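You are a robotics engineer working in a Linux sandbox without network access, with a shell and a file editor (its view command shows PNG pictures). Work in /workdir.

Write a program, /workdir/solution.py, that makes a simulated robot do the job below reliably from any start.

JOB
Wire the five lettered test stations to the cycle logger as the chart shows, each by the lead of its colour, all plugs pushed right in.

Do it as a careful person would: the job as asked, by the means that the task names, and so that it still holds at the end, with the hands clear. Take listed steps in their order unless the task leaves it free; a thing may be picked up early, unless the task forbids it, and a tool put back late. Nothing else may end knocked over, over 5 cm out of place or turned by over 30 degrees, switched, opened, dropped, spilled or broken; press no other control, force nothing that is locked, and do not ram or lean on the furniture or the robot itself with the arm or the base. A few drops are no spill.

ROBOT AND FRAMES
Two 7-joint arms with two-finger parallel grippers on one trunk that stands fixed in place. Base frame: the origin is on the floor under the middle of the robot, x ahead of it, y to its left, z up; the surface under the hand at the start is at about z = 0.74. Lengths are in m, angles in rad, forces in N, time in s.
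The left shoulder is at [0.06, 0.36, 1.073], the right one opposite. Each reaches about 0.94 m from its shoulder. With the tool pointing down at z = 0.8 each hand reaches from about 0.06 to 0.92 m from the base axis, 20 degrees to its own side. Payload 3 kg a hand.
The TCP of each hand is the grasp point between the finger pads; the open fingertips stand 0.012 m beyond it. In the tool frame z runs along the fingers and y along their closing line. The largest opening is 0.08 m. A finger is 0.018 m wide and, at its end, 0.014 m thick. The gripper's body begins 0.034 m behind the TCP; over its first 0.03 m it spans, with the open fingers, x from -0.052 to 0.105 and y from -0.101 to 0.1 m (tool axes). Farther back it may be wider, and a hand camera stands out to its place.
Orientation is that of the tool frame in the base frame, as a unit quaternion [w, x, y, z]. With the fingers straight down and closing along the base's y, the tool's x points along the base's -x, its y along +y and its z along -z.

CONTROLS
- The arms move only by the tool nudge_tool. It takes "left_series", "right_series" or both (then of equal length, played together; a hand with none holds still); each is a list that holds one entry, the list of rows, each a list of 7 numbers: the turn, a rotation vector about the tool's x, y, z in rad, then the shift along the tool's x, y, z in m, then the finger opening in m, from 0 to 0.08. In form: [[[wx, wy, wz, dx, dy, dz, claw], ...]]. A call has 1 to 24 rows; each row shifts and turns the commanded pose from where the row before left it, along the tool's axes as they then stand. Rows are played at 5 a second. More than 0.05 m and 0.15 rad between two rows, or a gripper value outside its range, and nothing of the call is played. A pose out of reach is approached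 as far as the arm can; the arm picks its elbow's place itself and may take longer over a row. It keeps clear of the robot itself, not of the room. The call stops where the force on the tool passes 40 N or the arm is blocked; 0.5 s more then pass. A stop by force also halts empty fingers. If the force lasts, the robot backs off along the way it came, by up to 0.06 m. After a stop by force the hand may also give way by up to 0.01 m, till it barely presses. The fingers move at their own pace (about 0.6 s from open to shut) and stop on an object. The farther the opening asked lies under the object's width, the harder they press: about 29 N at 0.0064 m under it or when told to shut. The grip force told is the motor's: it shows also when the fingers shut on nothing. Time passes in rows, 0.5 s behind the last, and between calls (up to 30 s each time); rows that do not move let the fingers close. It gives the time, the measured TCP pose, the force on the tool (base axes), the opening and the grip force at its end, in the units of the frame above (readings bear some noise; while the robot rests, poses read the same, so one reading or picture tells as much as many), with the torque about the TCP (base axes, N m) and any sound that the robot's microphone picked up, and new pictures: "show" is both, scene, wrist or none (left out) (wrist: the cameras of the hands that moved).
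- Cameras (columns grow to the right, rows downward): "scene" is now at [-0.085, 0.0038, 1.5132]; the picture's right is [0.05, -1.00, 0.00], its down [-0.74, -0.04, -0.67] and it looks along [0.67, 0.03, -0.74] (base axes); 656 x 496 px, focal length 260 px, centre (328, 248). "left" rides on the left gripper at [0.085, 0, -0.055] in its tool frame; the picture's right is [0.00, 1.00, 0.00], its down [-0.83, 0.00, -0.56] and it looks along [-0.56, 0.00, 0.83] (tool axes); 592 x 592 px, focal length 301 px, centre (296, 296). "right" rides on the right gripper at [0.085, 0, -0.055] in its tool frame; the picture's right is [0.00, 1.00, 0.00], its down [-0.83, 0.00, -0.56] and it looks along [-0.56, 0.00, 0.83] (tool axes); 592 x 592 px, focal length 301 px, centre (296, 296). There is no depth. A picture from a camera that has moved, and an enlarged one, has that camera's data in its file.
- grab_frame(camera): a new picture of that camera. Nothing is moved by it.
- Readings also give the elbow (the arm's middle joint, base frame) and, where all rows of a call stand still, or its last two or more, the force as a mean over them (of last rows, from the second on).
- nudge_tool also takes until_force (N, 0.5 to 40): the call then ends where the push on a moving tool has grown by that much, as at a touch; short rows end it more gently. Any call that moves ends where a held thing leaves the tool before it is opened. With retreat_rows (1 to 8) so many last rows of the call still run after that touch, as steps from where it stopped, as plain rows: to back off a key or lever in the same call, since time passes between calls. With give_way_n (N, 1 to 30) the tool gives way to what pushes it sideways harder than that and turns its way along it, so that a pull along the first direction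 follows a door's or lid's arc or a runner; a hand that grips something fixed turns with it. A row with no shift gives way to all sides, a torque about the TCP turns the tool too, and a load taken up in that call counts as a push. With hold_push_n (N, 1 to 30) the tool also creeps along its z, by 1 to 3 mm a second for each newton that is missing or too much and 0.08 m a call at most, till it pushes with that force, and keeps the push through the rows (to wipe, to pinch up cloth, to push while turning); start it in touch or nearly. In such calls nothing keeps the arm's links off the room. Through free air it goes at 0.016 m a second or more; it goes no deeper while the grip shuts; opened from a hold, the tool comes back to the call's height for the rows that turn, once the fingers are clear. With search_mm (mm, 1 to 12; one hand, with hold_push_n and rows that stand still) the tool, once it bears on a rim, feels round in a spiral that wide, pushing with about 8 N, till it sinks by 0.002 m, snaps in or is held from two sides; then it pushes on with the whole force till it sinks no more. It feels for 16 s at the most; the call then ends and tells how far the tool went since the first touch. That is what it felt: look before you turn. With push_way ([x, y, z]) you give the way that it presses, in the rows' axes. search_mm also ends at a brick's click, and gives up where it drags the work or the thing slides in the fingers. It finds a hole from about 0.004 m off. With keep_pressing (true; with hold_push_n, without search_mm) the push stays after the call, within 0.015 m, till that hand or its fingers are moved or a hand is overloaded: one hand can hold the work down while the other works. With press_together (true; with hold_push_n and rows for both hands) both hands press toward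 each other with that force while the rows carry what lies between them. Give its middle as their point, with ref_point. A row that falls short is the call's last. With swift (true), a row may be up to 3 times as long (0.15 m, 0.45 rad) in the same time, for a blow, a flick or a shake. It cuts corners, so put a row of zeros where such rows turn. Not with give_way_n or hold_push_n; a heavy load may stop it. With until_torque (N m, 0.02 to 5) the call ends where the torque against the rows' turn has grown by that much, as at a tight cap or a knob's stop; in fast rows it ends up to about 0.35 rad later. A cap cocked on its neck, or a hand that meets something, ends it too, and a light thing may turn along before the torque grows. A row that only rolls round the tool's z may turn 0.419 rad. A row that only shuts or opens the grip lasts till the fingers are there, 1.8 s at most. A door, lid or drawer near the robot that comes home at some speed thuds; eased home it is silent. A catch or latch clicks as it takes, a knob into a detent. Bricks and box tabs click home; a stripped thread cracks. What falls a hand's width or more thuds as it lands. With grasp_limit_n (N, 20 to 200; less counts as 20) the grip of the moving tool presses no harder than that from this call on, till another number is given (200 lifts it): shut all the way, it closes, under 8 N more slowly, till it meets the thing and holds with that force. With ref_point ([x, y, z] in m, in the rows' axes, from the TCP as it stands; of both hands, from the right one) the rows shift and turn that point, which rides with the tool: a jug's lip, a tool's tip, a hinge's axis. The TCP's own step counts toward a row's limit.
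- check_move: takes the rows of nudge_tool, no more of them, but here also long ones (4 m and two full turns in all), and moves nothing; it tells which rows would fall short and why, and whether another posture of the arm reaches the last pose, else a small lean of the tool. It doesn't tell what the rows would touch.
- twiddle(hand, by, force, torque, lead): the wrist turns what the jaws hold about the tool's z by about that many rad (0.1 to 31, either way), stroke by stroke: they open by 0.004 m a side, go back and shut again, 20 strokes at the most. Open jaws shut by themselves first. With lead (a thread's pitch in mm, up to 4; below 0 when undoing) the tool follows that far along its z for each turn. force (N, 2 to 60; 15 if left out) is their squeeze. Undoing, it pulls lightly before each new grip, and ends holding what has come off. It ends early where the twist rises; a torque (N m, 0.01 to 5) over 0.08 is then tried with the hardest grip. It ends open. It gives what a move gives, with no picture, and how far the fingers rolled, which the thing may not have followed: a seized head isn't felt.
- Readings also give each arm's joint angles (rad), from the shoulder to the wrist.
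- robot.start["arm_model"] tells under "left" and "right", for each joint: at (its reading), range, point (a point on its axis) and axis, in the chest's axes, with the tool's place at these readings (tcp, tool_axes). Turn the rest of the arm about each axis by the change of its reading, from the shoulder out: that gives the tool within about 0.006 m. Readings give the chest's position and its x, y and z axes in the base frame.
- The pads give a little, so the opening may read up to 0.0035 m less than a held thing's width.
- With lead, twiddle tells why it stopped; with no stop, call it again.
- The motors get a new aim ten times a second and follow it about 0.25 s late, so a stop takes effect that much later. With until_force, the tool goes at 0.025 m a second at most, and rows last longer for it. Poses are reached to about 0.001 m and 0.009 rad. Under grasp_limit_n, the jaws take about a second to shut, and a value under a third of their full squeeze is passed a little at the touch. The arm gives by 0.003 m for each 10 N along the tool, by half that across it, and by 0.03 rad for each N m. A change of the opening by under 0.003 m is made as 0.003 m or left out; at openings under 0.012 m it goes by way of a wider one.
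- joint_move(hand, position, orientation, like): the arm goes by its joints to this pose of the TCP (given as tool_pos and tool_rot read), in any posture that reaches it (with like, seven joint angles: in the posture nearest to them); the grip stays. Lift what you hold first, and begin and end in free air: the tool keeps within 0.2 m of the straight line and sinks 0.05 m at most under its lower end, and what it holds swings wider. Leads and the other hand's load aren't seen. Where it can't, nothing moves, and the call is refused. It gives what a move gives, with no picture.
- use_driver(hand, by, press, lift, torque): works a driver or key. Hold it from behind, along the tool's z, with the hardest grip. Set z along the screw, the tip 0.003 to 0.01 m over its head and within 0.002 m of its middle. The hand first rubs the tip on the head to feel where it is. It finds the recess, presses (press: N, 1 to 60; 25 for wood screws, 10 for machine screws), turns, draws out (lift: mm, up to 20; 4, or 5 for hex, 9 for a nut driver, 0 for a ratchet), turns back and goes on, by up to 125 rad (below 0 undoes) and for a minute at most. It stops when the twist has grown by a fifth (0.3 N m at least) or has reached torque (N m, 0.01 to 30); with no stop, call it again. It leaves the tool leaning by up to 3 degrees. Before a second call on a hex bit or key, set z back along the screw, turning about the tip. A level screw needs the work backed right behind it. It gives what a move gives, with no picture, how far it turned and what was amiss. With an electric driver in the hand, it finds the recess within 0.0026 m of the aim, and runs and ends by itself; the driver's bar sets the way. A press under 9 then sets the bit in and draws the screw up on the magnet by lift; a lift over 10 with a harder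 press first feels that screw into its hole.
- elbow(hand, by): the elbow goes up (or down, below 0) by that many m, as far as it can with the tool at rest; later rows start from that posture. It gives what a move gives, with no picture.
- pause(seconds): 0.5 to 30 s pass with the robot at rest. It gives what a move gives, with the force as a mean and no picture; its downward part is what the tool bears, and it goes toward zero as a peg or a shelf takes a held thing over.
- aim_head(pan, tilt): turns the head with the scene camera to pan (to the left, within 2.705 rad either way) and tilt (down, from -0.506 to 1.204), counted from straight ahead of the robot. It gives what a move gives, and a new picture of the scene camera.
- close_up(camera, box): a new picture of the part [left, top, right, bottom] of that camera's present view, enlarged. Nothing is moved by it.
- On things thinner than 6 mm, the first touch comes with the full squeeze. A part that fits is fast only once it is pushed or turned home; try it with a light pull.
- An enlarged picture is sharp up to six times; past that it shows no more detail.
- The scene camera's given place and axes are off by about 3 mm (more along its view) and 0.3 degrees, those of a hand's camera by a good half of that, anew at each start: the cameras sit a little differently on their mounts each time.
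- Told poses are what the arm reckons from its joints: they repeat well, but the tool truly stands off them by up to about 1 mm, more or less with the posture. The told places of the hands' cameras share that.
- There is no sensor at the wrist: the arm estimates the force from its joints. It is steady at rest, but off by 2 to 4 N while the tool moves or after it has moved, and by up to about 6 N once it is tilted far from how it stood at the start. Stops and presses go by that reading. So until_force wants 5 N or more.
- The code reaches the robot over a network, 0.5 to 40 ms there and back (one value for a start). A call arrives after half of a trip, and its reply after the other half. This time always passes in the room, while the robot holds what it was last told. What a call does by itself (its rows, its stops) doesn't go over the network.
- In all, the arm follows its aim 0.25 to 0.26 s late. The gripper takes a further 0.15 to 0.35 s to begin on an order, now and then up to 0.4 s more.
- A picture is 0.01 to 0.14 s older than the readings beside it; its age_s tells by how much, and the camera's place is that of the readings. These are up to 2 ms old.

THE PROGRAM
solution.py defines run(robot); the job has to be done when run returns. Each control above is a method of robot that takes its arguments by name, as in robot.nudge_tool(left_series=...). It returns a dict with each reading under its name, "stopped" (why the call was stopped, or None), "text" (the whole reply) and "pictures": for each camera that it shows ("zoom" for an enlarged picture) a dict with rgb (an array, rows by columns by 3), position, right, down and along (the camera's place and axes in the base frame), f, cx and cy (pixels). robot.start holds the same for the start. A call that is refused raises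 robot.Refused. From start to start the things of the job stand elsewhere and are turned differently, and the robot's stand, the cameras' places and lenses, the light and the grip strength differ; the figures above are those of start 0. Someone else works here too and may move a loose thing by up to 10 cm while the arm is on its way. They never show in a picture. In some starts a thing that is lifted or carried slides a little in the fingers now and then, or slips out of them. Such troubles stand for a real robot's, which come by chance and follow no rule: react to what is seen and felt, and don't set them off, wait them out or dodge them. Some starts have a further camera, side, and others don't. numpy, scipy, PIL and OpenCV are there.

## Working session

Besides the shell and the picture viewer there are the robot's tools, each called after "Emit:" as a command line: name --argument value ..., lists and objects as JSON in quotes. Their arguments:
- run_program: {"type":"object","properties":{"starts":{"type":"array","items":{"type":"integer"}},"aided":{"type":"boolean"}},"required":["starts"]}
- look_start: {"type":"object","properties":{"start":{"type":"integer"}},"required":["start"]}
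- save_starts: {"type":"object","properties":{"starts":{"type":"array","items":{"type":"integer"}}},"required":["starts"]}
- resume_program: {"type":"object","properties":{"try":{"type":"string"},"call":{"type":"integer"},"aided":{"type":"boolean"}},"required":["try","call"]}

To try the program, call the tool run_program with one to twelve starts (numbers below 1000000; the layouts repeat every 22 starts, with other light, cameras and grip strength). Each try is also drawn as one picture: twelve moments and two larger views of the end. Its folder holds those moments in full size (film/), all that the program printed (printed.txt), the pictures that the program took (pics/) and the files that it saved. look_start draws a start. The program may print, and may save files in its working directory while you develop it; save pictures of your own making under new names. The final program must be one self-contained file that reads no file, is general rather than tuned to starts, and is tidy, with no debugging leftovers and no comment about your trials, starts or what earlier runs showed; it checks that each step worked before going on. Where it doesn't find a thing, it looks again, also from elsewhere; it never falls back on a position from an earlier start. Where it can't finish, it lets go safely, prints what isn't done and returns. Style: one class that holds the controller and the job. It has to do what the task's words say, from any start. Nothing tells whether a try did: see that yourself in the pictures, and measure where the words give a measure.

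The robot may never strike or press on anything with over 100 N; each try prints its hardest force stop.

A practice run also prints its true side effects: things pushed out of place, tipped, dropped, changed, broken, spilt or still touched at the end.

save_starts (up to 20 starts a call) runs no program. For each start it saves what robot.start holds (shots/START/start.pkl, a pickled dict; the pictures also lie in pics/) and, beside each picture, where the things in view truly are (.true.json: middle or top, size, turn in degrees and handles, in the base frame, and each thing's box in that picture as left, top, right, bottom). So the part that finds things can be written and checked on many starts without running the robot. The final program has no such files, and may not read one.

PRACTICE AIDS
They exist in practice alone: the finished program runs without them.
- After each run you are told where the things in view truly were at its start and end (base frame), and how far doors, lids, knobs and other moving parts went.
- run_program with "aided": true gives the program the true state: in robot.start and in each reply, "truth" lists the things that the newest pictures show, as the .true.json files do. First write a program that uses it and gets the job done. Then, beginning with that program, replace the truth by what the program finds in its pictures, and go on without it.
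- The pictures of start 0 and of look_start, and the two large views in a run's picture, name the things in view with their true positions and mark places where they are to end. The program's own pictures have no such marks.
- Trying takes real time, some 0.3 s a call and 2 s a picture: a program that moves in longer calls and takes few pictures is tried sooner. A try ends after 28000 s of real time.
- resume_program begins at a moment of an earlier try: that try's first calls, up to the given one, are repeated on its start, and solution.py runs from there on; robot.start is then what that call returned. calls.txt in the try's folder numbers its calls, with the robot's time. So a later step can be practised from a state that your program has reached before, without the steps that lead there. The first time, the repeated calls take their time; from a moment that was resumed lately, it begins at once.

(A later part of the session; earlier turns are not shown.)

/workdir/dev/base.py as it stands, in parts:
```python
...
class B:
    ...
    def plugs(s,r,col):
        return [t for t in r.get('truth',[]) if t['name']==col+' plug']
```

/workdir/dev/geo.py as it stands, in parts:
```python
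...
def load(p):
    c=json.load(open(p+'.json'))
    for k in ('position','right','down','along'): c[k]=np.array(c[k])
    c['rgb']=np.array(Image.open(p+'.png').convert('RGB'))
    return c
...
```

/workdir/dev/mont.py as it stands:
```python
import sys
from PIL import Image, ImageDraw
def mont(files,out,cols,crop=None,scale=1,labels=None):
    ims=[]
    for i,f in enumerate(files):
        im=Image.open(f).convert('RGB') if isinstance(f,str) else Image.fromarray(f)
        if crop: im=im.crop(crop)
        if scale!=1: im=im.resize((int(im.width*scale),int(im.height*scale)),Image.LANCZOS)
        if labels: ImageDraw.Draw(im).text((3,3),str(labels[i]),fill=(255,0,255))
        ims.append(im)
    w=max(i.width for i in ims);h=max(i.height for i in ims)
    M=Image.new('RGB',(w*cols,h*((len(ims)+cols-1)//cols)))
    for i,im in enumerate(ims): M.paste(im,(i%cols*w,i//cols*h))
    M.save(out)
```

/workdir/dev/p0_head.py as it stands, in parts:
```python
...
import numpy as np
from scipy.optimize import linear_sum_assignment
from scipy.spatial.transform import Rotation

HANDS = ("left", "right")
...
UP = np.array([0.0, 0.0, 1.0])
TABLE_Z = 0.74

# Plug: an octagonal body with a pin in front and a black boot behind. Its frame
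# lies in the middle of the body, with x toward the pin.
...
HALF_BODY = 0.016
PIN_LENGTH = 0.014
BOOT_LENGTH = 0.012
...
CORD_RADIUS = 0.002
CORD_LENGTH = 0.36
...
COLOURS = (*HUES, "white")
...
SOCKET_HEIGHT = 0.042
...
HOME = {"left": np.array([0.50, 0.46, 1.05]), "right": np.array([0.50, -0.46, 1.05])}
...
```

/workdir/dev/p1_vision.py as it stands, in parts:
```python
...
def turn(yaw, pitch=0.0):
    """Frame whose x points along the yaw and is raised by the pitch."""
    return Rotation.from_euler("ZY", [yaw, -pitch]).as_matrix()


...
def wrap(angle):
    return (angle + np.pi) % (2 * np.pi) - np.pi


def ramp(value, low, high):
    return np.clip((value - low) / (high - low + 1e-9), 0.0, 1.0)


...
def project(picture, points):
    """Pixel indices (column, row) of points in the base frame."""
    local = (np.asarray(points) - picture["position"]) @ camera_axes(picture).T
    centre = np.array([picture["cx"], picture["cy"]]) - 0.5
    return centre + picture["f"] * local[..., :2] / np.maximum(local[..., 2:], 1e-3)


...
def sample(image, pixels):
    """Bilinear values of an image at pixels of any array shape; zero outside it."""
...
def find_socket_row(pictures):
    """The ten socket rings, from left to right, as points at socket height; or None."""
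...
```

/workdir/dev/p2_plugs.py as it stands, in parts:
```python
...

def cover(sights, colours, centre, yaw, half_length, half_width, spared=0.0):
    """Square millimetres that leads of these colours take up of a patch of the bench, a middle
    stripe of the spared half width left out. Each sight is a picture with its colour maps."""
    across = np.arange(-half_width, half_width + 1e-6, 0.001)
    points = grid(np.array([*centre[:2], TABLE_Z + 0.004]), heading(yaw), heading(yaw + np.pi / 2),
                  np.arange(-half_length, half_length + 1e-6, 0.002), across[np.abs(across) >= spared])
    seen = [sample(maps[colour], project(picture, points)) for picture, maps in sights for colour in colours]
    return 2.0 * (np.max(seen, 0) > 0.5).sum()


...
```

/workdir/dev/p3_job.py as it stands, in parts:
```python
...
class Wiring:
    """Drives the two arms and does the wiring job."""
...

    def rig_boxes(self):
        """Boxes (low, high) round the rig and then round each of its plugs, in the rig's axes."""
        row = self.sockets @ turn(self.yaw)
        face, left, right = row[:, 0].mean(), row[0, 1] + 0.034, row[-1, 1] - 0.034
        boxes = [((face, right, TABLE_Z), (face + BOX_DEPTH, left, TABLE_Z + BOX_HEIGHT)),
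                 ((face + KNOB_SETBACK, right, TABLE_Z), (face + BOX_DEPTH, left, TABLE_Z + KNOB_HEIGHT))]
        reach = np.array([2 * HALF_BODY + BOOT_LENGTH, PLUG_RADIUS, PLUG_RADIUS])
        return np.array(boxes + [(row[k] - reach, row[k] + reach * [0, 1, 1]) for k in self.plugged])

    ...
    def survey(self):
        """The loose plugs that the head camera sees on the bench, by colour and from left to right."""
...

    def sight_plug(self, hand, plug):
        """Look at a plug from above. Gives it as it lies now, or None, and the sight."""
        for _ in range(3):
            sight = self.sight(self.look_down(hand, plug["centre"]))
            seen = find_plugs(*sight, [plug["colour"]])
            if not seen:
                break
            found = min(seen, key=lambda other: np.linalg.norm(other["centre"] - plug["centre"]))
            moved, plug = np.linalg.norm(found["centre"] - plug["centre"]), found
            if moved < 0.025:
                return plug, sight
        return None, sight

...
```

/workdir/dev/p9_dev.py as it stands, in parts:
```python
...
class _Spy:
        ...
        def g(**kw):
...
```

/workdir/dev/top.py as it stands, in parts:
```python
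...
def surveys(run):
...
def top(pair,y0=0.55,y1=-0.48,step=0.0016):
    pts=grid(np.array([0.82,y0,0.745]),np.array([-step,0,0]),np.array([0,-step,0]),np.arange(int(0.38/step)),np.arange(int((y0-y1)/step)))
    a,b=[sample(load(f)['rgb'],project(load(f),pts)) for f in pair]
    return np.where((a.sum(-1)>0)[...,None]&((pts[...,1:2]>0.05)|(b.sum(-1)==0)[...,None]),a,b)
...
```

```bash
cd /workdir/dev; ls ../runs | tr '\n' ' '; ls; ls ../shots | tr '\n' ' '; cat t_plan.py; cat geo.py; nproc
```

```text
002_start1 003_start0 004_start0 005_start0 006_start0 007_start0 008_start0 009_start0 009_start1 009_start10 009_start11 009_start2 009_start3 009_start4 009_start5 009_start6 009_start7 009_start8 009_start9 010_start0 011_start0 012_start1 012_start10 012_start11 012_start2 012_start3 012_start4 012_start5 012_start6 012_start7 012_start8 012_start9 013_start11 013_start3 013_start9 014_start1 014_start10 014_start11 014_start3 014_start4 014_start6 014_start8 014_start9 NOTES.md
base.py
build.sh
geo.py
heldset.py
lg.sh
m1.png
mont.py
p0_head.py
p1_vision.py
p2_plugs.py
p2b_plan.py
p3_job.py
p9_dev.py
show.py
t_det.py
t_el.py
t_gl.py
t_held.py
t_map.py
t_pad.py
t_pad2.py
t_pl.py
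t_plan.py
t_rig.py
top.py
tops.py
v1_solution.py
0 1 10 11 2 3 4 5 6 7 8 9 # notes (dev)
import json,time,sys
from mont import mont
exec(open('p0_head.py').read()+open('p1_vision.py').read()+open('p2_plugs.py').read()+open('p2b_plan.py').read())
Y0=[.115,-.035,.015,.065,.165,.065,.065,.065,.015,.065,.115,.065];F=[.77 if s in(2,6) else .72 for s in range(12)]
REL=[.225,.155,.08,.04,0,-.04,-.08,-.155,-.225,-.295];W=dict(yellow=(0,3),red=(1,5),white=(2,7),blue=(4,8),orange=(6,9))
def layout(s):
    T=json.load(open(f'../shots/{s}/pics/000_scene.true.json'))['things']
    leads={c:tuple(sorted([(t['centre'][0],t['centre'][1],float(np.radians(t['yaw']+90))) for t in T if t['name']==c+' plug'],key=lambda p:-p[1])) for c in W}
    seats={c:tuple((F[s]-.016,Y0[s]+REL[k],0.) for k in W[c]) for c in W}
    return leads,seats
def say(moves,seats,y0):
    N={seats[c][i]:'AB12345CDE'[W[c][i]] for c in W for i in (0,1)}
    return ' '.join(f"{c[0]}{'LR'[e]}>{N.get(g) or '(%.2f)'%(g[1]-y0)}" for c,e,g in moves)
if __name__=='__main__':
    for s in range(12):
        leads,seats=layout(s);t0=time.time()
        cost,moves=plan_moves(leads,seats,dict.fromkeys(W,0),[])
        print(s,round(cost,2),say(moves,seats,Y0[s]),round(time.time()-t0,1))
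import json,numpy as np
from PIL import Image
def load(p):
    c=json.load(open(p+'.json'))
    for k in ('position','right','down','along'): c[k]=np.array(c[k])
    c['rgb']=np.array(Image.open(p+'.png').convert('RGB'))
    return c
def ray(c,u,v):
    d=c['along']+(u-c['cx'])/c['f']*c['right']+(v-c['cy'])/c['f']*c['down']
    return d/np.linalg.norm(d)
def tri(obs):
    A=np.zeros((3,3));b=np.zeros(3)
    for c,u,v in obs:
        d=ray(c,u,v);M=np.eye(3)-np.outer(d,d);A+=M;b+=M@c['position']
    return np.linalg.solve(A,b)
def onplane(c,u,v,ax,val):
    d=ray(c,u,v);return c['position']+d*(val-c['position'][ax])/d[ax]
def proj(c,p):
    q=np.asarray(p)-c['position'];z=q@c['along']
    return np.stack([c['cx']+c['f']*(q@c['right'])/z,c['cy']+c['f']*(q@c['down'])/z],-1)
np.set_printoptions(precision=4,suppress=True,linewidth=160)
def pic_for(jpg):
    import glob,cv2
    a=cv2.resize(cv2.imread(jpg),(24,24),interpolation=cv2.INTER_AREA).astype(float);n=int(jpg.split('_')[-1][:-4])
    fs=[f for f in glob.glob(jpg.rsplit('/',1)[0]+'/pics/*_zoom.png') if n-5<=int(f.split('/')[-1][:3])<=n*1.25+10]
    return min(fs,key=lambda f:np.abs(cv2.resize(cv2.imread(f),(24,24),interpolation=cv2.INTER_AREA)-a).mean())[:-4]
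2
```

```bash
cd /workdir/dev; python - <<'E'
import glob
from mont import mont
fs=[]
for s in range(12):
    T=sorted(glob.glob(f'/workdir/runs/014_start{s}/top_*.jpg'))
    print(s,T[:1], sorted(glob.glob(f'/workdir/runs/012_start{s}/*'))[:8])
E
cat top.py mont.py; ls ../runs/009_start0 ../runs/009_start0/pics; ls ../runs/014_start1/pics | head -20
```

```text
0 [] []
1 ['/workdir/runs/014_start1/top_019.jpg'] ['/workdir/runs/012_start1/calls.txt', '/workdir/runs/012_start1/film', '/workdir/runs/012_start1/film.png', '/workdir/runs/012_start1/line_030.jpg', '/workdir/runs/012_start1/line_056.jpg', '/workdir/runs/012_start1/line_083.jpg', '/workdir/runs/012_start1/line_110.jpg', '/workdir/runs/012_start1/line_137.jpg']
2 [] ['/workdir/runs/012_start2/calls.txt', '/workdir/runs/012_start2/film', '/workdir/runs/012_start2/film.png', '/workdir/runs/012_start2/line_030.jpg', '/workdir/runs/012_start2/line_032.jpg', '/workdir/runs/012_start2/line_060.jpg', '/workdir/runs/012_start2/line_086.jpg', '/workdir/runs/012_start2/line_113.jpg']
3 ['/workdir/runs/014_start3/top_019.jpg'] ['/workdir/runs/012_start3/calls.txt', '/workdir/runs/012_start3/film', '/workdir/runs/012_start3/film.png', '/workdir/runs/012_start3/line_030.jpg', '/workdir/runs/012_start3/line_032.jpg', '/workdir/runs/012_start3/line_141.jpg', '/workdir/runs/012_start3/line_143.jpg', '/workdir/runs/012_start3/line_169.jpg']
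4 ['/workdir/runs/014_start4/top_019.jpg'] ['/workdir/runs/012_start4/calls.txt', '/workdir/runs/012_start4/film', '/workdir/runs/012_start4/film.png', '/workdir/runs/012_start4/line_030.jpg', '/workdir/runs/012_start4/line_032.jpg', '/workdir/runs/012_start4/line_059.jpg', '/workdir/runs/012_start4/log.txt', '/workdir/runs/012_start4/pics']
5 [] ['/workdir/runs/012_start5/calls.txt', '/workdir/runs/012_start5/film', '/workdir/runs/012_start5/film.png', '/workdir/runs/012_start5/line_030.jpg', '/workdir/runs/012_start5/line_056.jpg', '/workdir/runs/012_start5/line_083.jpg', '/workdir/runs/012_start5/line_110.jpg', '/workdir/runs/012_start5/line_137.jpg']
6 ['/workdir/runs/014_start6/top_019.jpg'] ['/workdir/runs/012_start6/calls.txt', '/workdir/runs/012_start6/film', '/workdir/runs/012_start6/film.png', '/workdir/runs/012_start6/line_030.jpg', '/workdir/runs/012_start6/line_057.jpg', '/workdir/runs/012_start6/line_059.jpg', '/workdir/runs/012_start6/line_061.jpg', '/workdir/runs/012_start6/line_088.jpg']
7 [] ['/workdir/runs/012_start7/calls.txt', '/workdir/runs/012_start7/film', '/workdir/runs/012_start7/film.png', '/workdir/runs/012_start7/line_030.jpg', '/workdir/runs/012_start7/line_032.jpg', '/workdir/runs/012_start7/line_059.jpg', '/workdir/runs/012_start7/line_085.jpg', '/workdir/runs/012_start7/line_112.jpg']
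8 ['/workdir/runs/014_start8/top_019.jpg'] ['/workdir/runs/012_start8/calls.txt', '/workdir/runs/012_start8/film', '/workdir/runs/012_start8/film.png', '/workdir/runs/012_start8/line_030.jpg', '/workdir/runs/012_start8/line_032.jpg', '/workdir/runs/012_start8/line_059.jpg', '/workdir/runs/012_start8/line_085.jpg', '/workdir/runs/012_start8/line_112.jpg']
9 ['/workdir/runs/014_start9/top_019.jpg'] ['/workdir/runs/012_start9/calls.txt', '/workdir/runs/012_start9/film', '/workdir/runs/012_start9/film.png', '/workdir/runs/012_start9/line_030.jpg', '/workdir/runs/012_start9/line_056.jpg', '/workdir/runs/012_start9/line_058.jpg', '/workdir/runs/012_start9/line_086.jpg', '/workdir/runs/012_start9/line_114.jpg']
10 ['/workdir/runs/014_start10/top_019.jpg'] ['/workdir/runs/012_start10/calls.txt', '/workdir/runs/012_start10/film', '/workdir/runs/012_start10/film.png', '/workdir/runs/012_start10/line_030.jpg', '/workdir/runs/012_start10/line_032.jpg', '/workdir/runs/012_start10/line_060.jpg', '/workdir/runs/012_start10/line_088.jpg', '/workdir/runs/012_start10/line_114.jpg']
11 ['/workdir/runs/014_start11/top_019.jpg'] ['/workdir/runs/012_start11/calls.txt', '/workdir/runs/012_start11/film', '/workdir/runs/012_start11/film.png', '/workdir/runs/012_start11/line_037.jpg', '/workdir/runs/012_start11/line_039.jpg', '/workdir/runs/012_start11/line_066.jpg', '/workdir/runs/012_start11/line_068.jpg', '/workdir/runs/012_start11/line_094.jpg']
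# top.py out-cols  run:idx,idx ...   (idx = number of the survey, -1 last)
import sys,glob,re
from geo import load,json
from mont import mont
exec(open('/workdir/dev/p0_head.py').read()+open('/workdir/dev/p1_vision.py').read())
def surveys(run):
    out=[];fs=sorted(glob.glob(f'/workdir/runs/{run}/pics/*_zoom.json'));prev=None
    for f in fs:
        j=json.load(open(f));n=int(f.split('/')[-1][:3])
        if j['position'][2]>1.3:
            if prev and prev[0]==n-1: out.append((prev[1],f[:-5]));prev=None
            else: prev=(n,f[:-5])
        else: prev=None
    return out
def top(pair,y0=0.55,y1=-0.48,step=0.0016):
    pts=grid(np.array([0.82,y0,0.745]),np.array([-step,0,0]),np.array([0,-step,0]),np.arange(int(0.38/step)),np.arange(int((y0-y1)/step)))
    a,b=[sample(load(f)['rgb'],project(load(f),pts)) for f in pair]
    return np.where((a.sum(-1)>0)[...,None]&((pts[...,1:2]>0.05)|(b.sum(-1)==0)[...,None]),a,b)
if __name__=='__main__':
    ims=[];lab=[]
    for a in sys.argv[2:]:
        run,ids=a.split(':');S=surveys(run)
        for i in (range(3,len(S)) if ids=='all' else map(int,ids.split(','))):
            ims.append(top(S[i]));lab.append(f'{run} #{i} '+S[i][0].split('/')[-1])
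    mont(ims,'/workdir/dev/m1.png',int(sys.argv[1]),labels=lab)
import sys
from PIL import Image, ImageDraw
def mont(files,out,cols,crop=None,scale=1,labels=None):
    ims=[]
    for i,f in enumerate(files):
        im=Image.open(f).convert('RGB') if isinstance(f,str) else Image.fromarray(f)
        if crop: im=im.crop(crop)
        if scale!=1: im=im.resize((int(im.width*scale),int(im.height*scale)),Image.LANCZOS)
        if labels: ImageDraw.Draw(im).text((3,3),str(labels[i]),fill=(255,0,255))
        ims.append(im)
    w=max(i.width for i in ims);h=max(i.height for i in ims)
    M=Image.new('RGB',(w*cols,h*((len(ims)+cols-1)//cols)))
    for i,im in enumerate(ims): M.paste(im,(i%cols*w,i//cols*h))
    M.save(out)
../runs/009_start0:
calls.txt
film
film.png
pics
printed.txt
solution.py
truth.json

../runs/009_start0/pics:
000_left.json
000_left.png
000_right.json
000_right.png
000_scene.json
000_scene.png
001_left.json
001_left.png
001_right.json
001_right.png
001_scene.json
001_scene.png
002_zoom.json
002_zoom.png
003_zoom.json
003_zoom.png
004_zoom.json
004_zoom.png
005_zoom.json
005_zoom.png
006_zoom.json
006_zoom.png
007_zoom.json
007_zoom.png
000_left.json
000_left.png
000_right.json
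000_right.png
000_scene.json
000_scene.png
000_side.json
000_side.png
004_zoom.json
004_zoom.png
010_zoom.json
010_zoom.png
013_scene.json
013_scene.png
014_zoom.json
014_zoom.png
015_zoom.json
015_zoom.png
016_zoom.json
016_zoom.png
```

```bash
cd /workdir/dev; python - <<'E'
import glob,sys
sys.argv=['x']
from top import *
ims=[];lab=[]
for s in range(12):
    run=f'012_start{s}' if s else '011_start0'
    S=surveys(run)
    ims.append(top(S[3],0.55,-0.45,0.0015)[30:215]);lab.append(run)
mont(ims,'m1.png',2,labels=lab)
E
```

```text
(no output)
```

View /workdir/dev/m1.png

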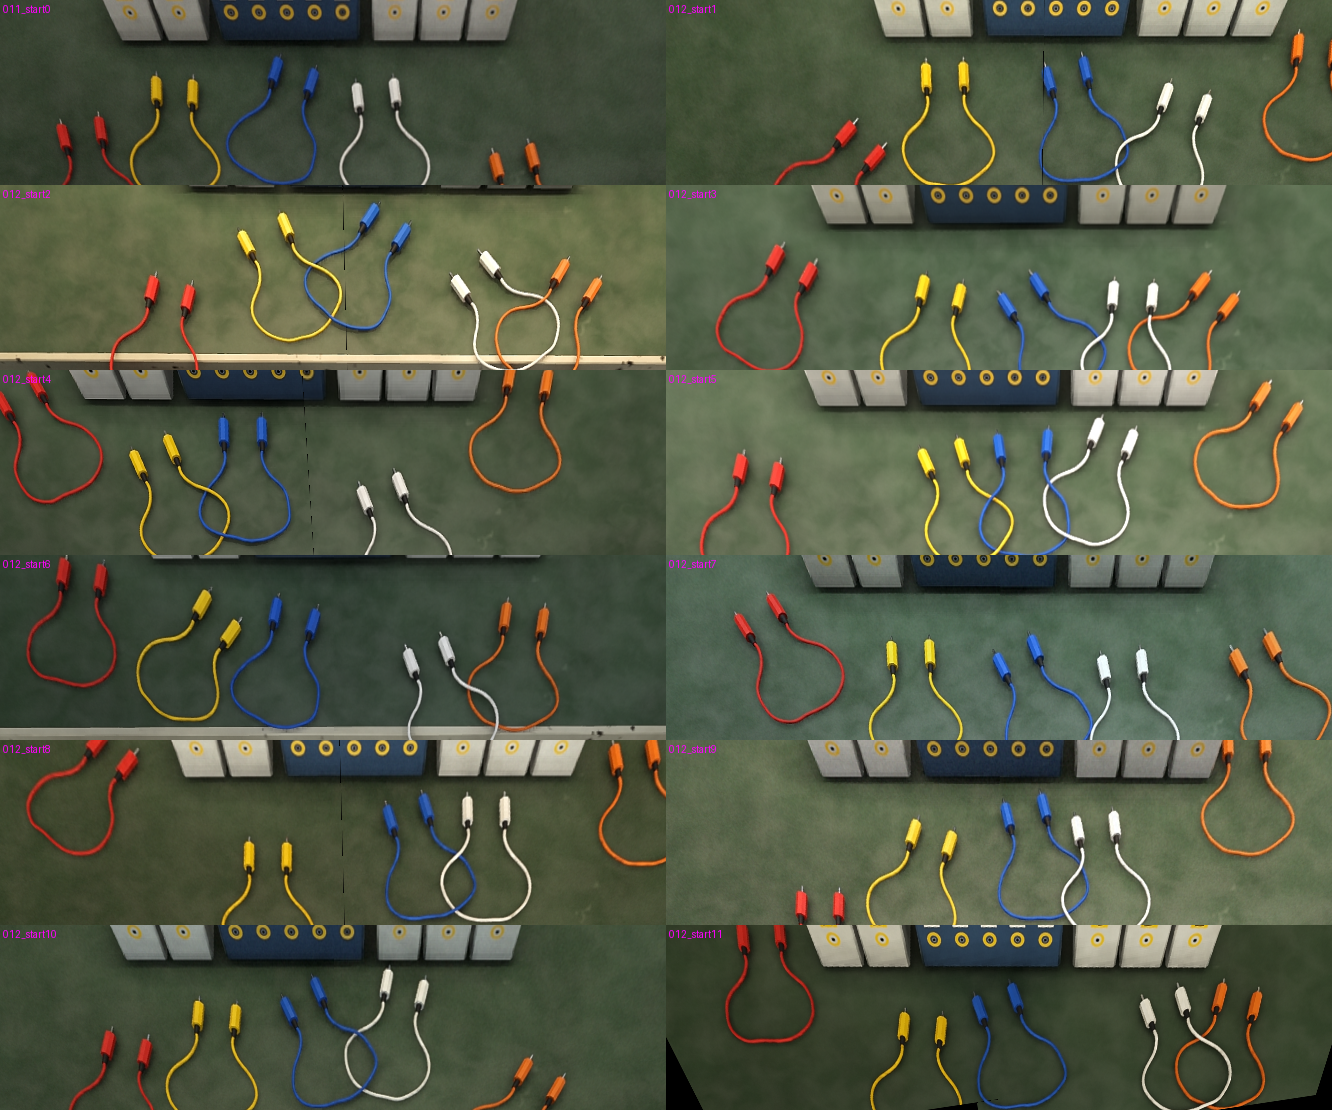

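```bash
cd /workdir/dev; mkdir -p old; cp p*.py old/; cat > p2b_plan.py <<'E'


# ---------------------------------------------------------------- order of work
# A place is the (x, y, yaw) of a plug seen from above, in the rig's axes with x = 0 at its face.
# A line is a row of such points as complex numbers. A lead has the places of its two plugs and
# its line from pin to pin as it was seen, or () where that has to be foreseen.

Lead = collections.namedtuple("Lead", "ends seen")
CORD_LINKS = 18
BENDING = np.linalg.inv(2 * np.eye(CORD_LINKS) - np.eye(CORD_LINKS, k=1) - np.eye(CORD_LINKS, k=-1))
PARKS = ((-0.08, 0.0), (-0.11, 0.0), (-0.19, 0.0), (-0.19, 0.6), (-0.19, -0.6))


def spot(place, ahead=0.0):
    """The point so far ahead of the middle of a plug."""
    return complex(*place[:2]) + ahead * np.exp(1j * place[2])


def is_seat(place):
    return place[0] == -HALF_BODY


def plug_line(place):
    """From the end of a plug's boot to the tip of its pin."""
    return spot(place, np.linspace(-HALF_BODY - BOOT_LENGTH, HALF_BODY + PIN_LENGTH, 5))


@functools.lru_cache(maxsize=50000)
def lead_line(lead):
    """The line of a lead: as it was seen, or else with a cord that bends as little as it can."""
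    if lead.seen:
        return np.array(lead.seen)
    left, right = sorted(lead.ends, key=lambda place: -spot(place, 2 * HALF_BODY).imag)
    start, end = plug_line(left)[0], plug_line(right)[0]
    link = max(CORD_LENGTH, 1.1 * abs(end - start)) / CORD_LINKS
    angles = even = np.linspace(left[2] + np.pi, right[2] + 2 * np.pi, CORD_LINKS + 2)[1:-1]
    for _ in range(12):
        slope = link * np.array([-np.sin(angles), np.cos(angles)])
        miss = end - start - link * np.exp(1j * angles).sum()
        pull = np.linalg.solve(slope @ BENDING @ slope.T + 1e-9 * np.eye(2),
                               [miss.real, miss.imag] + slope @ (angles - even))
        angles = angles + np.clip(0.7 * (even + BENDING @ slope.T @ pull - angles), -0.4, 0.4)
    return np.concatenate([plug_line(left)[::-1], start + link * np.cumsum(np.exp(1j * angles))[:-1], plug_line(right)])


@functools.lru_cache(maxsize=50000)
def strain(lead):
    """How much harder the cord of a lead is bent than in a round loop."""
    links = np.diff(lead_line(lead))
    return max(float((np.angle(links[1:] * links[:-1].conj()) ** 2).sum()) - 1.8, 0.0)


@functools.lru_cache(maxsize=200000)
def crowding(place, lead):
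    """How much a lead is in the way of the fingers at a place, 0 to 1."""
    distance = np.abs(lead_line(lead) - spot(place))
    if place in lead.ends:
        distance = distance[12:] if distance[2] < distance[-3] else distance[:-12]
    return float(ramp(-distance.min(), -0.048, -0.022) ** 2)


@functools.lru_cache(maxsize=200000)
def touching(lead, other):
    return np.abs(lead_line(lead)[:, None] - lead_line(other)).min() < 0.016


def waypoint(start, goal):
    """A plug is carried sideways well out from the rig, and only then toward it."""
    return complex(min(max(start.real, -0.15), goal.real), goal.imag)


@functools.lru_cache(maxsize=200000)
def hooking(start, goal, upper):
    """The trouble of carrying a plug over a lead that lies on its cord, which hooks the two together."""
    line, crossings = lead_line(upper), 0
    via = waypoint(spot(start), spot(goal, -0.04 * is_seat(goal)))
    for first, last in ((spot(start), via), (via, spot(goal))):
        along = (line - first) / (last - first + 1e-9)
        near, far = (part[(along.imag[:-1] > 0) != (along.imag[1:] > 0)] for part in (along[:-1], along[1:]))
        share = (near.real * far.imag - far.real * near.imag) / (far.imag - near.imag)
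        crossings += int(((share >= 0) & (share < 1)).sum())
    return crossings % 2 * min(2 + 40 * float(np.abs(line - spot(goal)).min()), 8)


@functools.lru_cache(maxsize=400000)
def make_move(leads, under, move):
    """The trouble to be expected from a move (lead's number, end, place), and the leads and the set
    of pairs (lower, upper) after it. The unit is the trouble of laying one plug aside."""
    number, end, goal = move
    start, mate = leads[number].ends[end], leads[number].ends[1 - end]
    moved = Lead((goal, mate) if end == 0 else (mate, goal), ())
    way, span = math.dist(start[:2], goal[:2]), math.dist(goal[:2], mate[:2])
    cost = 0.3 * way + 5 * sum(crowding(start, lead) for lead in leads)
    # A plug that is taken past its mate throws a curl into the cord; one taken far off drags the mate.
    curled = (start[1] > mate[1]) != (goal[1] > mate[1])
    if is_seat(goal) and is_seat(mate):
        cost += 1.2 * curled
    else:
        cost += 8 * curled + 60 * max(span - 0.27, 0) + (not is_seat(mate)) * 120 * max(span - 0.12, 0) ** 2
        cost += 0.5 * strain(moved)
    after = (*leads[:number], moved, *leads[number + 1:])
    if not is_seat(goal):
        cost += 1 + 5 * sum(crowding(goal, lead) for lead in after)
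    pairs = {pair for pair in under if number not in pair}
    for other, lead in enumerate(leads):
        seats = [place for place in lead.ends if is_seat(place)]
        cost += sum(seat[0] - start[0] < 0.042 and abs(seat[1] - start[1]) < 0.12 for seat in seats)
        if len(seats) == 2 and seats[0][1] < seats[1][1]:
            low, high = seats[0][1] - 0.02, seats[1][1] + 0.02
            cost += 3 * (low < start[1] < high) + (low < goal[1] < high)
        if (number, other) in under:
            hook = hooking(start, goal, lead)
            cost += hook + 0.15 + (2 - len(seats)) * (0.15 + 2 * way)
            if hook or touching(moved, lead):
                pairs |= {(number, other), (other, number)} if hook else {(number, other)}
        elif other != number and touching(moved, lead):
            pairs.add((other, number))
    return cost, after, frozenset(pairs)


def plan_moves(leads, under, seats, reluctance, earlier):
    """The order of moves, with plugs first laid aside where that helps, that keeps finished cords
    off the loose plugs and the leads out of one another. seats gives each lead's two places in
    the rig, reluctance an extra cost for laying one of its plugs aside, earlier an old plan."""
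    chance = random.Random(0)

    def cost_of(moves):
        total, state = 0.0, (leads, under)
        for move in moves:
            cost, *state = make_move(*state, move)
            total += cost + reluctance[move[0]] * (not is_seat(move[2]))
        return total

    def vary(moves):
        """Change when one plug is plugged in, and whether, when and where it is laid aside before."""
        plug = number, end = chance.choice(moves)[:2]
        *aside, seat = [move[2] for move in moves if move[:2] == plug]
        times = [k for k, move in enumerate(moves) if move[:2] == plug]
        change = chance.random()
        if change < 0.35:
            x, yaw = chance.choice(PARKS)
            aside = [(x, round(0.5 * (leads[number].ends[end][1] + chance.triangular(-0.22, 0.22)), 2) * 2, yaw)]
            times = times if len(times) == 2 and change < 0.2 else [chance.uniform(-1, times[-1]), times[-1]]
        elif change < 0.47:
            aside, times = [], times[-1:]
        else:
            times[chance.randrange(len(times))] = chance.uniform(-1, len(moves))
        timed = [(k, move) for k, move in enumerate(moves) if move[:2] != plug]
        timed += [(time, (*plug, place)) for time, place in zip(sorted(times), [*aside, seat])]
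        return [move for _, move in sorted(timed)]

    def anneal(moves, first_heat):
        best = now = (cost_of(moves), moves)
        for heat in np.geomspace(first_heat, 0.03, 50 * len(moves) ** 2):
            trial = vary(now[1] if chance.random() < 0.6 else vary(now[1]))
            cost = cost_of(trial)
            if cost < now[0] + heat * chance.expovariate(1):
                now = (cost, trial)
                best = min(best, now)
        return best

    choices = []
    for number, (ends, _) in enumerate(leads):
        loose = [end for end in (0, 1) if not is_seat(ends[end])]
        free = [seat for seat in seats[number] if seat not in ends]
        to_one_side = len(free) == 2 and (ends[1][1] > free[0][1] - 0.02 or ends[0][1] < free[1][1] + 0.02)
        choices.append([[(number, end, seat) for end, seat in zip(loose, order)]
                        for order in [free, free[::-1]][:1 + to_one_side]])
    starts = [sum(choice, []) for choice in itertools.product(*choices)]
    plans = [anneal(moves, 1.0) for moves in starts * max(8 // len(starts), 2)]
    if any(set(moves) == {move for move in earlier if is_seat(move[2])} for moves in starts):
        plans.append((cost_of(earlier), earlier))
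    return min(anneal(moves, 0.4) for _, moves in sorted(plans)[:3])
E
python - <<'E'
s=open('p0_head.py').read()
s=s.replace("from scipy.optimize import linear_sum_assignment\n","from scipy.optimize import linear_sum_assignment\nfrom scipy.sparse import csgraph, csr_matrix\n")
open('p0_head.py','w').write(s)
s=open('p2_plugs.py').read()
s=s.replace('''def cover(sights,''','''def easiest_way(ease, start, end):
    """The cells (row, column) of the way between two cells of a grid that keeps to where it is easy."""
    cells, toll = np.arange(ease.size).reshape(ease.shape), 1 / ease.ravel()
    steps = ((cells[:-1], cells[1:], 1.0), (cells[:, :-1], cells[:, 1:], 1.0),
             (cells[:-1, :-1], cells[1:, 1:], 1.41), (cells[:-1, 1:], cells[1:, :-1], 1.41))
    first, second, length = np.concatenate([np.reshape(np.broadcast_arrays(*step), (3, -1)) for step in steps], 1)
    first, second = first.astype(int), second.astype(int)
    graph = csr_matrix((length * (toll[first] + toll[second]), (first, second)), shape=(ease.size, ease.size))
    previous = csgraph.dijkstra(graph, directed=False, indices=cells[end], return_predecessors=True)[1]
    way = [cells[start]]
    while previous[way[-1]] >= 0:
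        way.append(previous[way[-1]])
    return np.column_stack(np.unravel_index(way, ease.shape))


def cover(sights,''')
open('p2_plugs.py','w').write(s)
E
grep -n "result" ../runs/014_start10/log.txt | head -20; python -V; ls ../runs/014_start10/pics/*zoom.json | wc -l; cat t_det.py
```

```text
7:[32] result left blue [0.6446 0.063  0.782 ] True
24:[63] result left blue 4 True
30:[82] result right orange [ 0.6108 -0.1631  0.7825] True
37:[101] result right white [0.6407 0.007  0.7825] True
53:[130] result right white 7 True
70:[159] result right blue 8 True
86:[188] result right orange 9 True
102:[217] result left yellow 3 True
108:[236] result left yellow [0.6401 0.2795 0.7824] True
114:[255] result left red [0.6401 0.2195 0.7824] True
129:[283] result left yellow 0 True
144:[311] result left red 1 True
159:[339] result left red 5 True
169:[358] result left white 2 False
185:[387] result right orange 6 True
195:[403] result left white 2 False
204:[419] result left white 2 True
212:[435] result left white 2 True
Python 3.13.15
76
# detection on look-down and head pictures of a run: compare with what the log said
from geo import load,pic_for
from mont import mont
import glob,sys,re
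exec(open('p0_head.py').read()+open('p1_vision.py').read()+open('p2_plugs.py').read())
Q={c:[] for c in COLOURS};bad=[]
for l in sorted(glob.glob(f'../runs/{sys.argv[1]}*/log.txt')):
    for n,col,x,y in re.findall(r'\[(\d+)\] grasp (\w+)\(([-\d.]+),([-\d.]+)',open(l).read())[:int(sys.argv[2])]:
        f=pic_for(l[:-7]+f'grasp_{int(n):03d}.jpg');c=load(f);maps=lead_maps(c,0)
        P=[p for p in find_plugs(c,maps,[col]) if np.hypot(p['centre'][0]-float(x),p['centre'][1]-float(y))<.015]
        if P: Q[col].append(P[0]['quality'])
        else: bad.append((f,col))
for c in Q: print(c,len(Q[c]),np.percentile(Q[c],[0,10,50]).round(2))
print(bad)
```

```bash
cd /workdir/dev; python - <<'E'
s=open('p3_job.py').read()
s=s.replace('''    def rig_boxes(self):''','''    def flat(self, point):
        """A point as seen from above in the rig's axes, as a complex number."""
        return complex(*((point - self.sockets[0]) @ turn(self.yaw))[:2])

    def on_bench(self, flat):
        """The points of the bench, at the height of a cord, for points in the rig's axes."""
        local = np.stack([np.real(flat), np.imag(flat), np.full(np.shape(flat), CORD_RADIUS - SOCKET_HEIGHT)], -1)
        return self.sockets[0] + local @ turn(self.yaw).T

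    def seat(self, socket):
        return -HALF_BODY, round(self.flat(self.sockets[socket]).imag, 3), 0.0

    def place(self, centre, yaw):
        return self.flat(centre).real, self.flat(centre).imag, float(wrap(yaw - self.yaw))

    def rig_boxes(self):''')
s=s.replace('''    def sight_plug(self, hand, plug):''','''    def trace_leads(self, ends):
        """Follow the cords between their plugs' places in the head camera's pictures. Gives the
        leads by colour, and the pairs of colours (lower, upper) of those that lie one on another."""
        corner, pitch = 0.1 + 0.42j, 0.002
        cells = corner - pitch * (np.arange(250)[:, None] + 1j * np.arange(640))
        points = self.on_bench(cells)
        views = {colour: np.max([sample(maps[colour], project(picture, points)) for picture, maps in self.sights], 0)
                 for colour in COLOURS}
        eye = self.sights[0][0]["position"]
        foot, socket_share = self.flat(eye), SOCKET_HEIGHT / (eye[2] - TABLE_Z)

        def cell(point):
            index = (corner - point) / pitch
            return tuple(np.clip(np.round([index.real, index.imag]), 0, np.array(cells.shape) - 1).astype(int))

        leads, ways = {}, {}
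        for colour, pair in ends.items():
            # What stands off the bench is seen farther from the camera than it is.
            bodies = [foot + (plug_line(place) - foot) / (1 - socket_share * is_seat(place)) for place in pair]
            ease = 0.008 + views[colour] + 0.02 * np.max(list(views.values()), 0) + 0.2 * (cells.real < -BENCH_DEPTH)
            way = easiest_way(ease, cell(bodies[0][0]), cell(bodies[1][0]))
            ways[colour] = np.concatenate([way, *([cell(p) for p in np.linspace(b[0], b[3], 22)] for b in bodies)])
            cord = cells[tuple(way.T)]
            run = np.concatenate([[0], np.cumsum(np.abs(np.diff(cord)))])
            marks = np.linspace(0, run[-1], CORD_LINKS + 1)[1:-1]
            raised = sum(is_seat(place) * ramp(-along, -0.15, -0.01) for place, along in zip(pair, (marks, marks[::-1])))
            cord = foot + (np.interp(marks, run, cord) - foot) * (1 - socket_share * np.minimum(raised, 1))
            leads[colour] = Lead(pair, (*plug_line(pair[0])[::-1], *cord, *plug_line(pair[1])))
        under = set()
        for lower, upper in itertools.permutations(ways, 2):
            met = ways[lower][np.abs(ways[lower][:, None] - ways[upper]).sum(-1).min(1) <= 1]
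            if len(met) and (views[upper] - views[lower])[tuple(met.T)].max() > 0.55:
                under.add((lower, upper))
        return leads, under

    def sight_plug(self, hand, plug):''')
open('p3_job.py','w').write(s)
s=open('p0_head.py').read()
s=s.replace("TABLE_Z = 0.74\n","TABLE_Z = 0.74\nBENCH_DEPTH = 0.26\n")
open('p0_head.py','w').write(s)
E
cat > replay.py <<'E'
# rebuild the head-camera state of a run at its k-th survey
import re,glob,sys,time
from geo import load,json
from mont import mont
for f in 'p0_head p1_vision p2_plugs p2b_plan p3_job'.split(): exec(open(f'/workdir/dev/{f}.py').read())
Wiring.note=lambda *a:None
REL=[.225,.155,.08,.04,0,-.04,-.08,-.155,-.225,-.295]
W=dict(yellow=(0,3),red=(1,5),white=(2,7),blue=(4,8),orange=(6,9))
Y0=[.115,-.035,.015,.065,.165,.065,.065,.065,.015,.065,.115,.065]
def pairs(run):
    out=[];prev=None
    for f in sorted(glob.glob(f'/workdir/runs/{run}/pics/*_zoom.json')):
        j=json.load(open(f));n=int(f.split('/')[-1][:3])
        if j['position'][2]>1.3:
            if prev and prev[0]==n-1: out.append((prev[1],f[:-5]));prev=None
            else: prev=(n,f[:-5])
        else: prev=None
    return out
def state(run,k):
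    L=open(f'/workdir/runs/{run}/log.txt').read() if glob.glob(f'/workdir/runs/{run}/log.txt') else ''
    w=Wiring.__new__(Wiring);P=pairs(run);n=len(re.findall(r'\] survey',L))
    pics=[load(f) for f in P[3+k]]
    w.sockets=find_socket_row([load(f) for f in P[0]]);a=w.sockets[0]-w.sockets[-1];w.yaw=np.arctan2(-a[0],a[1])
    w.wanted={s:c for c in W for s in W[c]}
    w.plugged={int(g):0 for g,d in re.findall(r'result \w+ \w+ (\d|None|\[.*\]|\(.*\)) (\w+)',L)[:k] if g.isdigit() and d=='True'}
    w.state={f'{h}_{q}':v for h in HANDS for q,v in dict(tool_pos=HOME[h],tool_rot=[0,0,1,0],finger_gap=.024).items()}
    w.laid_aside=collections.Counter();w.failures=collections.Counter();w.plan=[]
    it=iter(pics);w.look=lambda *a:next(it)
    return w
def ends_of(w,plugs):
    E={}
    for c in COLOURS:
        pl=[w.seat(k) for k in w.plugged if w.wanted[k]==c]+[w.place(p['centre'],p['yaw']) for p in plugs.get(c,[])]
        if len(pl)==2: E[c]=tuple(sorted(pl,key=lambda p:-spot(p,.03).imag))
    return E
def draw(w,leads):
    st=.0016;cells=(0.06+0.3j)-st*(np.arange(240)[:,None]+1j*np.arange(660));pts=w.on_bench(cells)
    u,v=[sample(c['rgb'],project(c,pts)) for c,_ in w.sights]
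    im=np.where((u.sum(-1)>0)[...,None]&((pts[...,1:2]>w.sockets[4][1])|(v.sum(-1)==0)[...,None]),u,v).copy()
    for l in leads.values():
        for z in lead_line(l):
            q=(cells[0,0]-z)/st;cv2.circle(im,(round(q.imag),round(q.real)),1,(255,0,255),-1)
    return im
if __name__=='__main__':
    ims=[];lab=[]
    for a in sys.argv[1:]:
        run,ks=a.split(':')
        for k in map(int,ks.split(',')):
            w=state(run,k);plugs=w.survey();t0=time.time();leads,under=w.trace_leads(ends_of(w,plugs))
            ims.append(draw(w,leads));lab.append(f'{run}:{k} '+' '.join(f'{a[0]}<{b[0]}' for a,b in sorted(under)))
            print(lab[-1],len(leads),round(time.time()-t0,1),min([p['quality'] for p in sum(plugs.values(),[])],default=0).round(2))
    mont(ims,'/workdir/dev/m1.png',2,labels=lab)
E
python replay.py 012_start1:0 012_start2:0 012_start3:0 012_start4:0 012_start5:0 012_start6:0 012_start7:0 012_start8:0 012_start9:0 012_start10:0 012_start11:0 011_start0:0
```

```text
012_start1:0 b<w w<b 5 0.4 0.52
012_start2:0 o<w w<o 5 0.3 0.46
012_start3:0 b<w o<w w<o 5 0.3 0.61
012_start4:0 b<y y<b 5 0.4 0.52
012_start5:0 b<w b<y w<b y<b 5 0.3 0.54
012_start6:0 o<w 5 0.3 0.62
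012_start7:0  5 0.3 0.71
012_start8:0 b<w w<b 5 0.3 0.5
012_start9:0 b<w 5 0.3 0.54
012_start10:0 w<b 5 0.3 0.57
012_start11:0 o<w 5 0.2 0.55
011_start0:0  5 0.3 0.58
```

View /workdir/dev/m1.png

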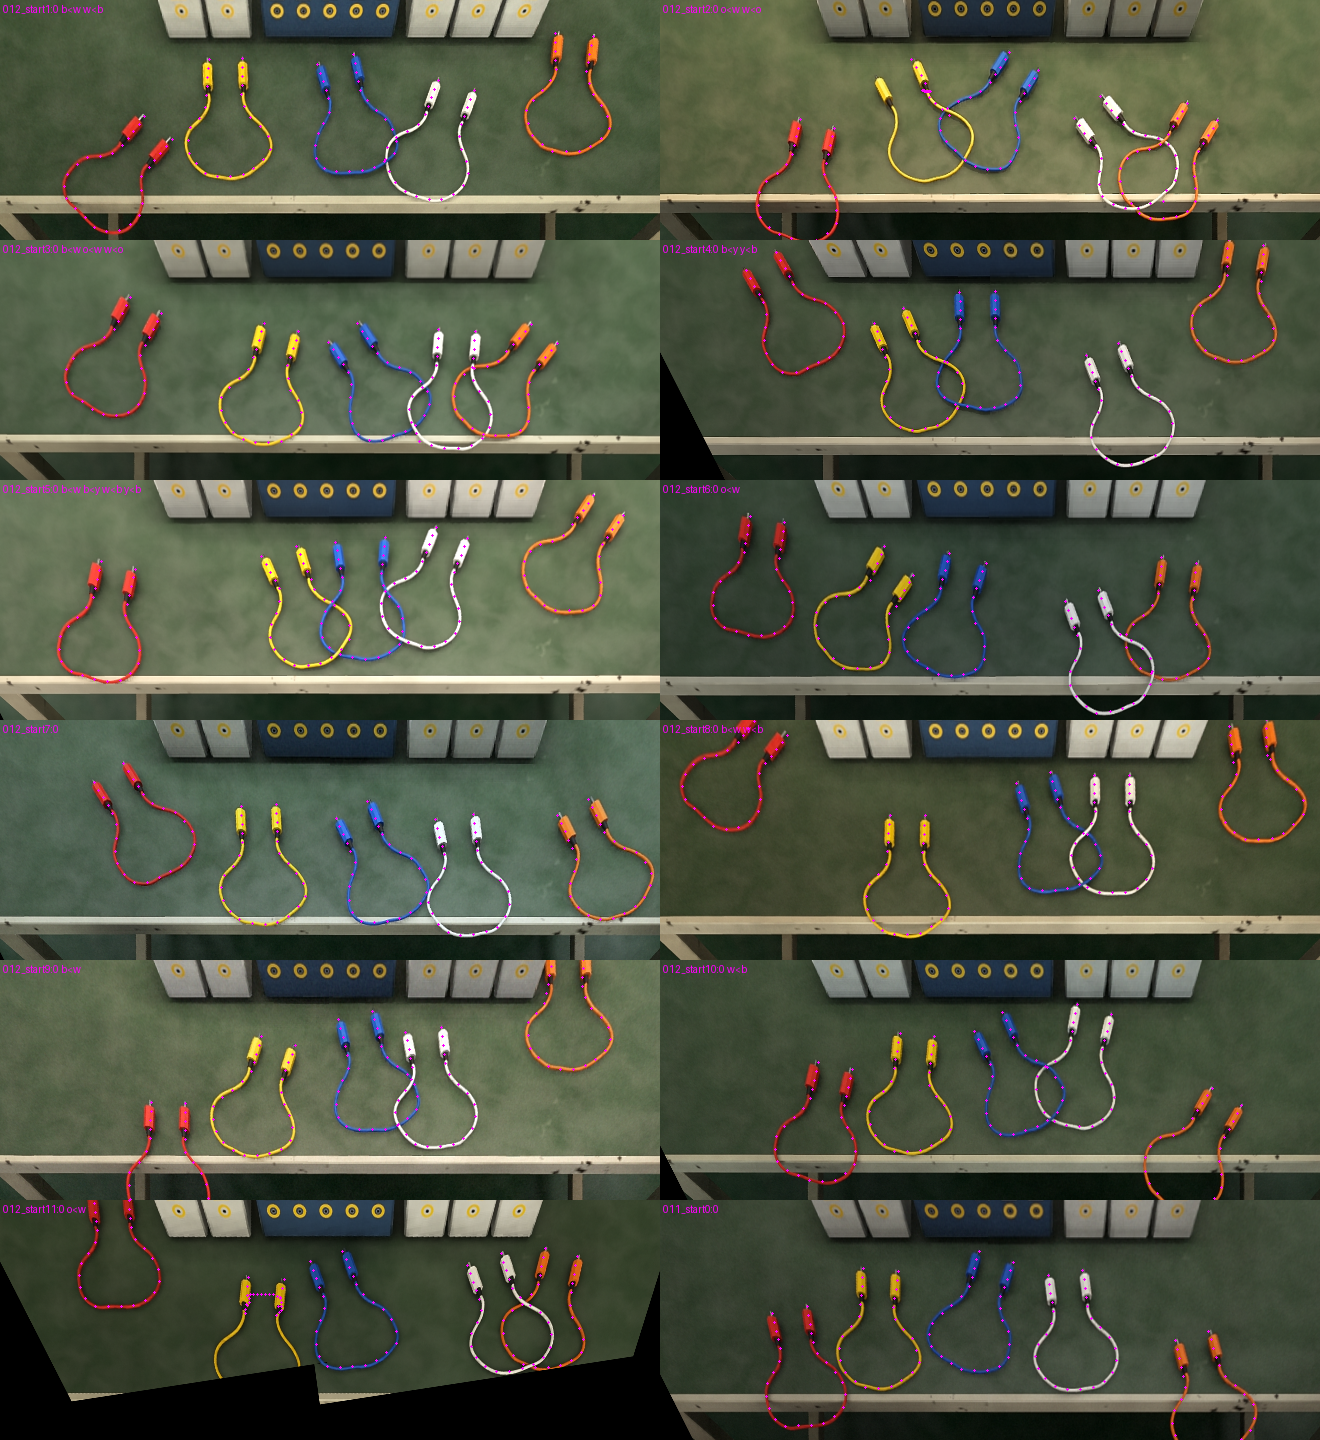

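```bash
cd /workdir/dev; cat > t_x.py <<'E'
from replay import *
ims=[];lab=[]
for run,c in (('012_start1',-.19-.3j),('012_start2',-.19-.5j),('012_start3',-.2-.4j),('012_start4',-.16-.12j),('012_start5',-.19-.17j),('012_start5',-.16-.28j),('012_start8',-.15-.35j),('012_start2',-.16-.17j)):
    w=state(run,0);w.survey()
    cells=c+(.1+.07j)-.0004*(np.arange(500)[:,None]+1j*np.arange(350));pts=w.on_bench(cells)
    u,v=[sample(c['rgb'],project(c,pts)) for c,_ in w.sights]
    ims.append(np.where((u.sum(-1)>0)[...,None]&((pts[...,1:2]>w.sockets[4][1])|(v.sum(-1)==0)[...,None]),u,v));lab.append(run)
mont(ims,'m1.png',4,labels=lab)
E
python t_x.py
```

```text
(no output)
```

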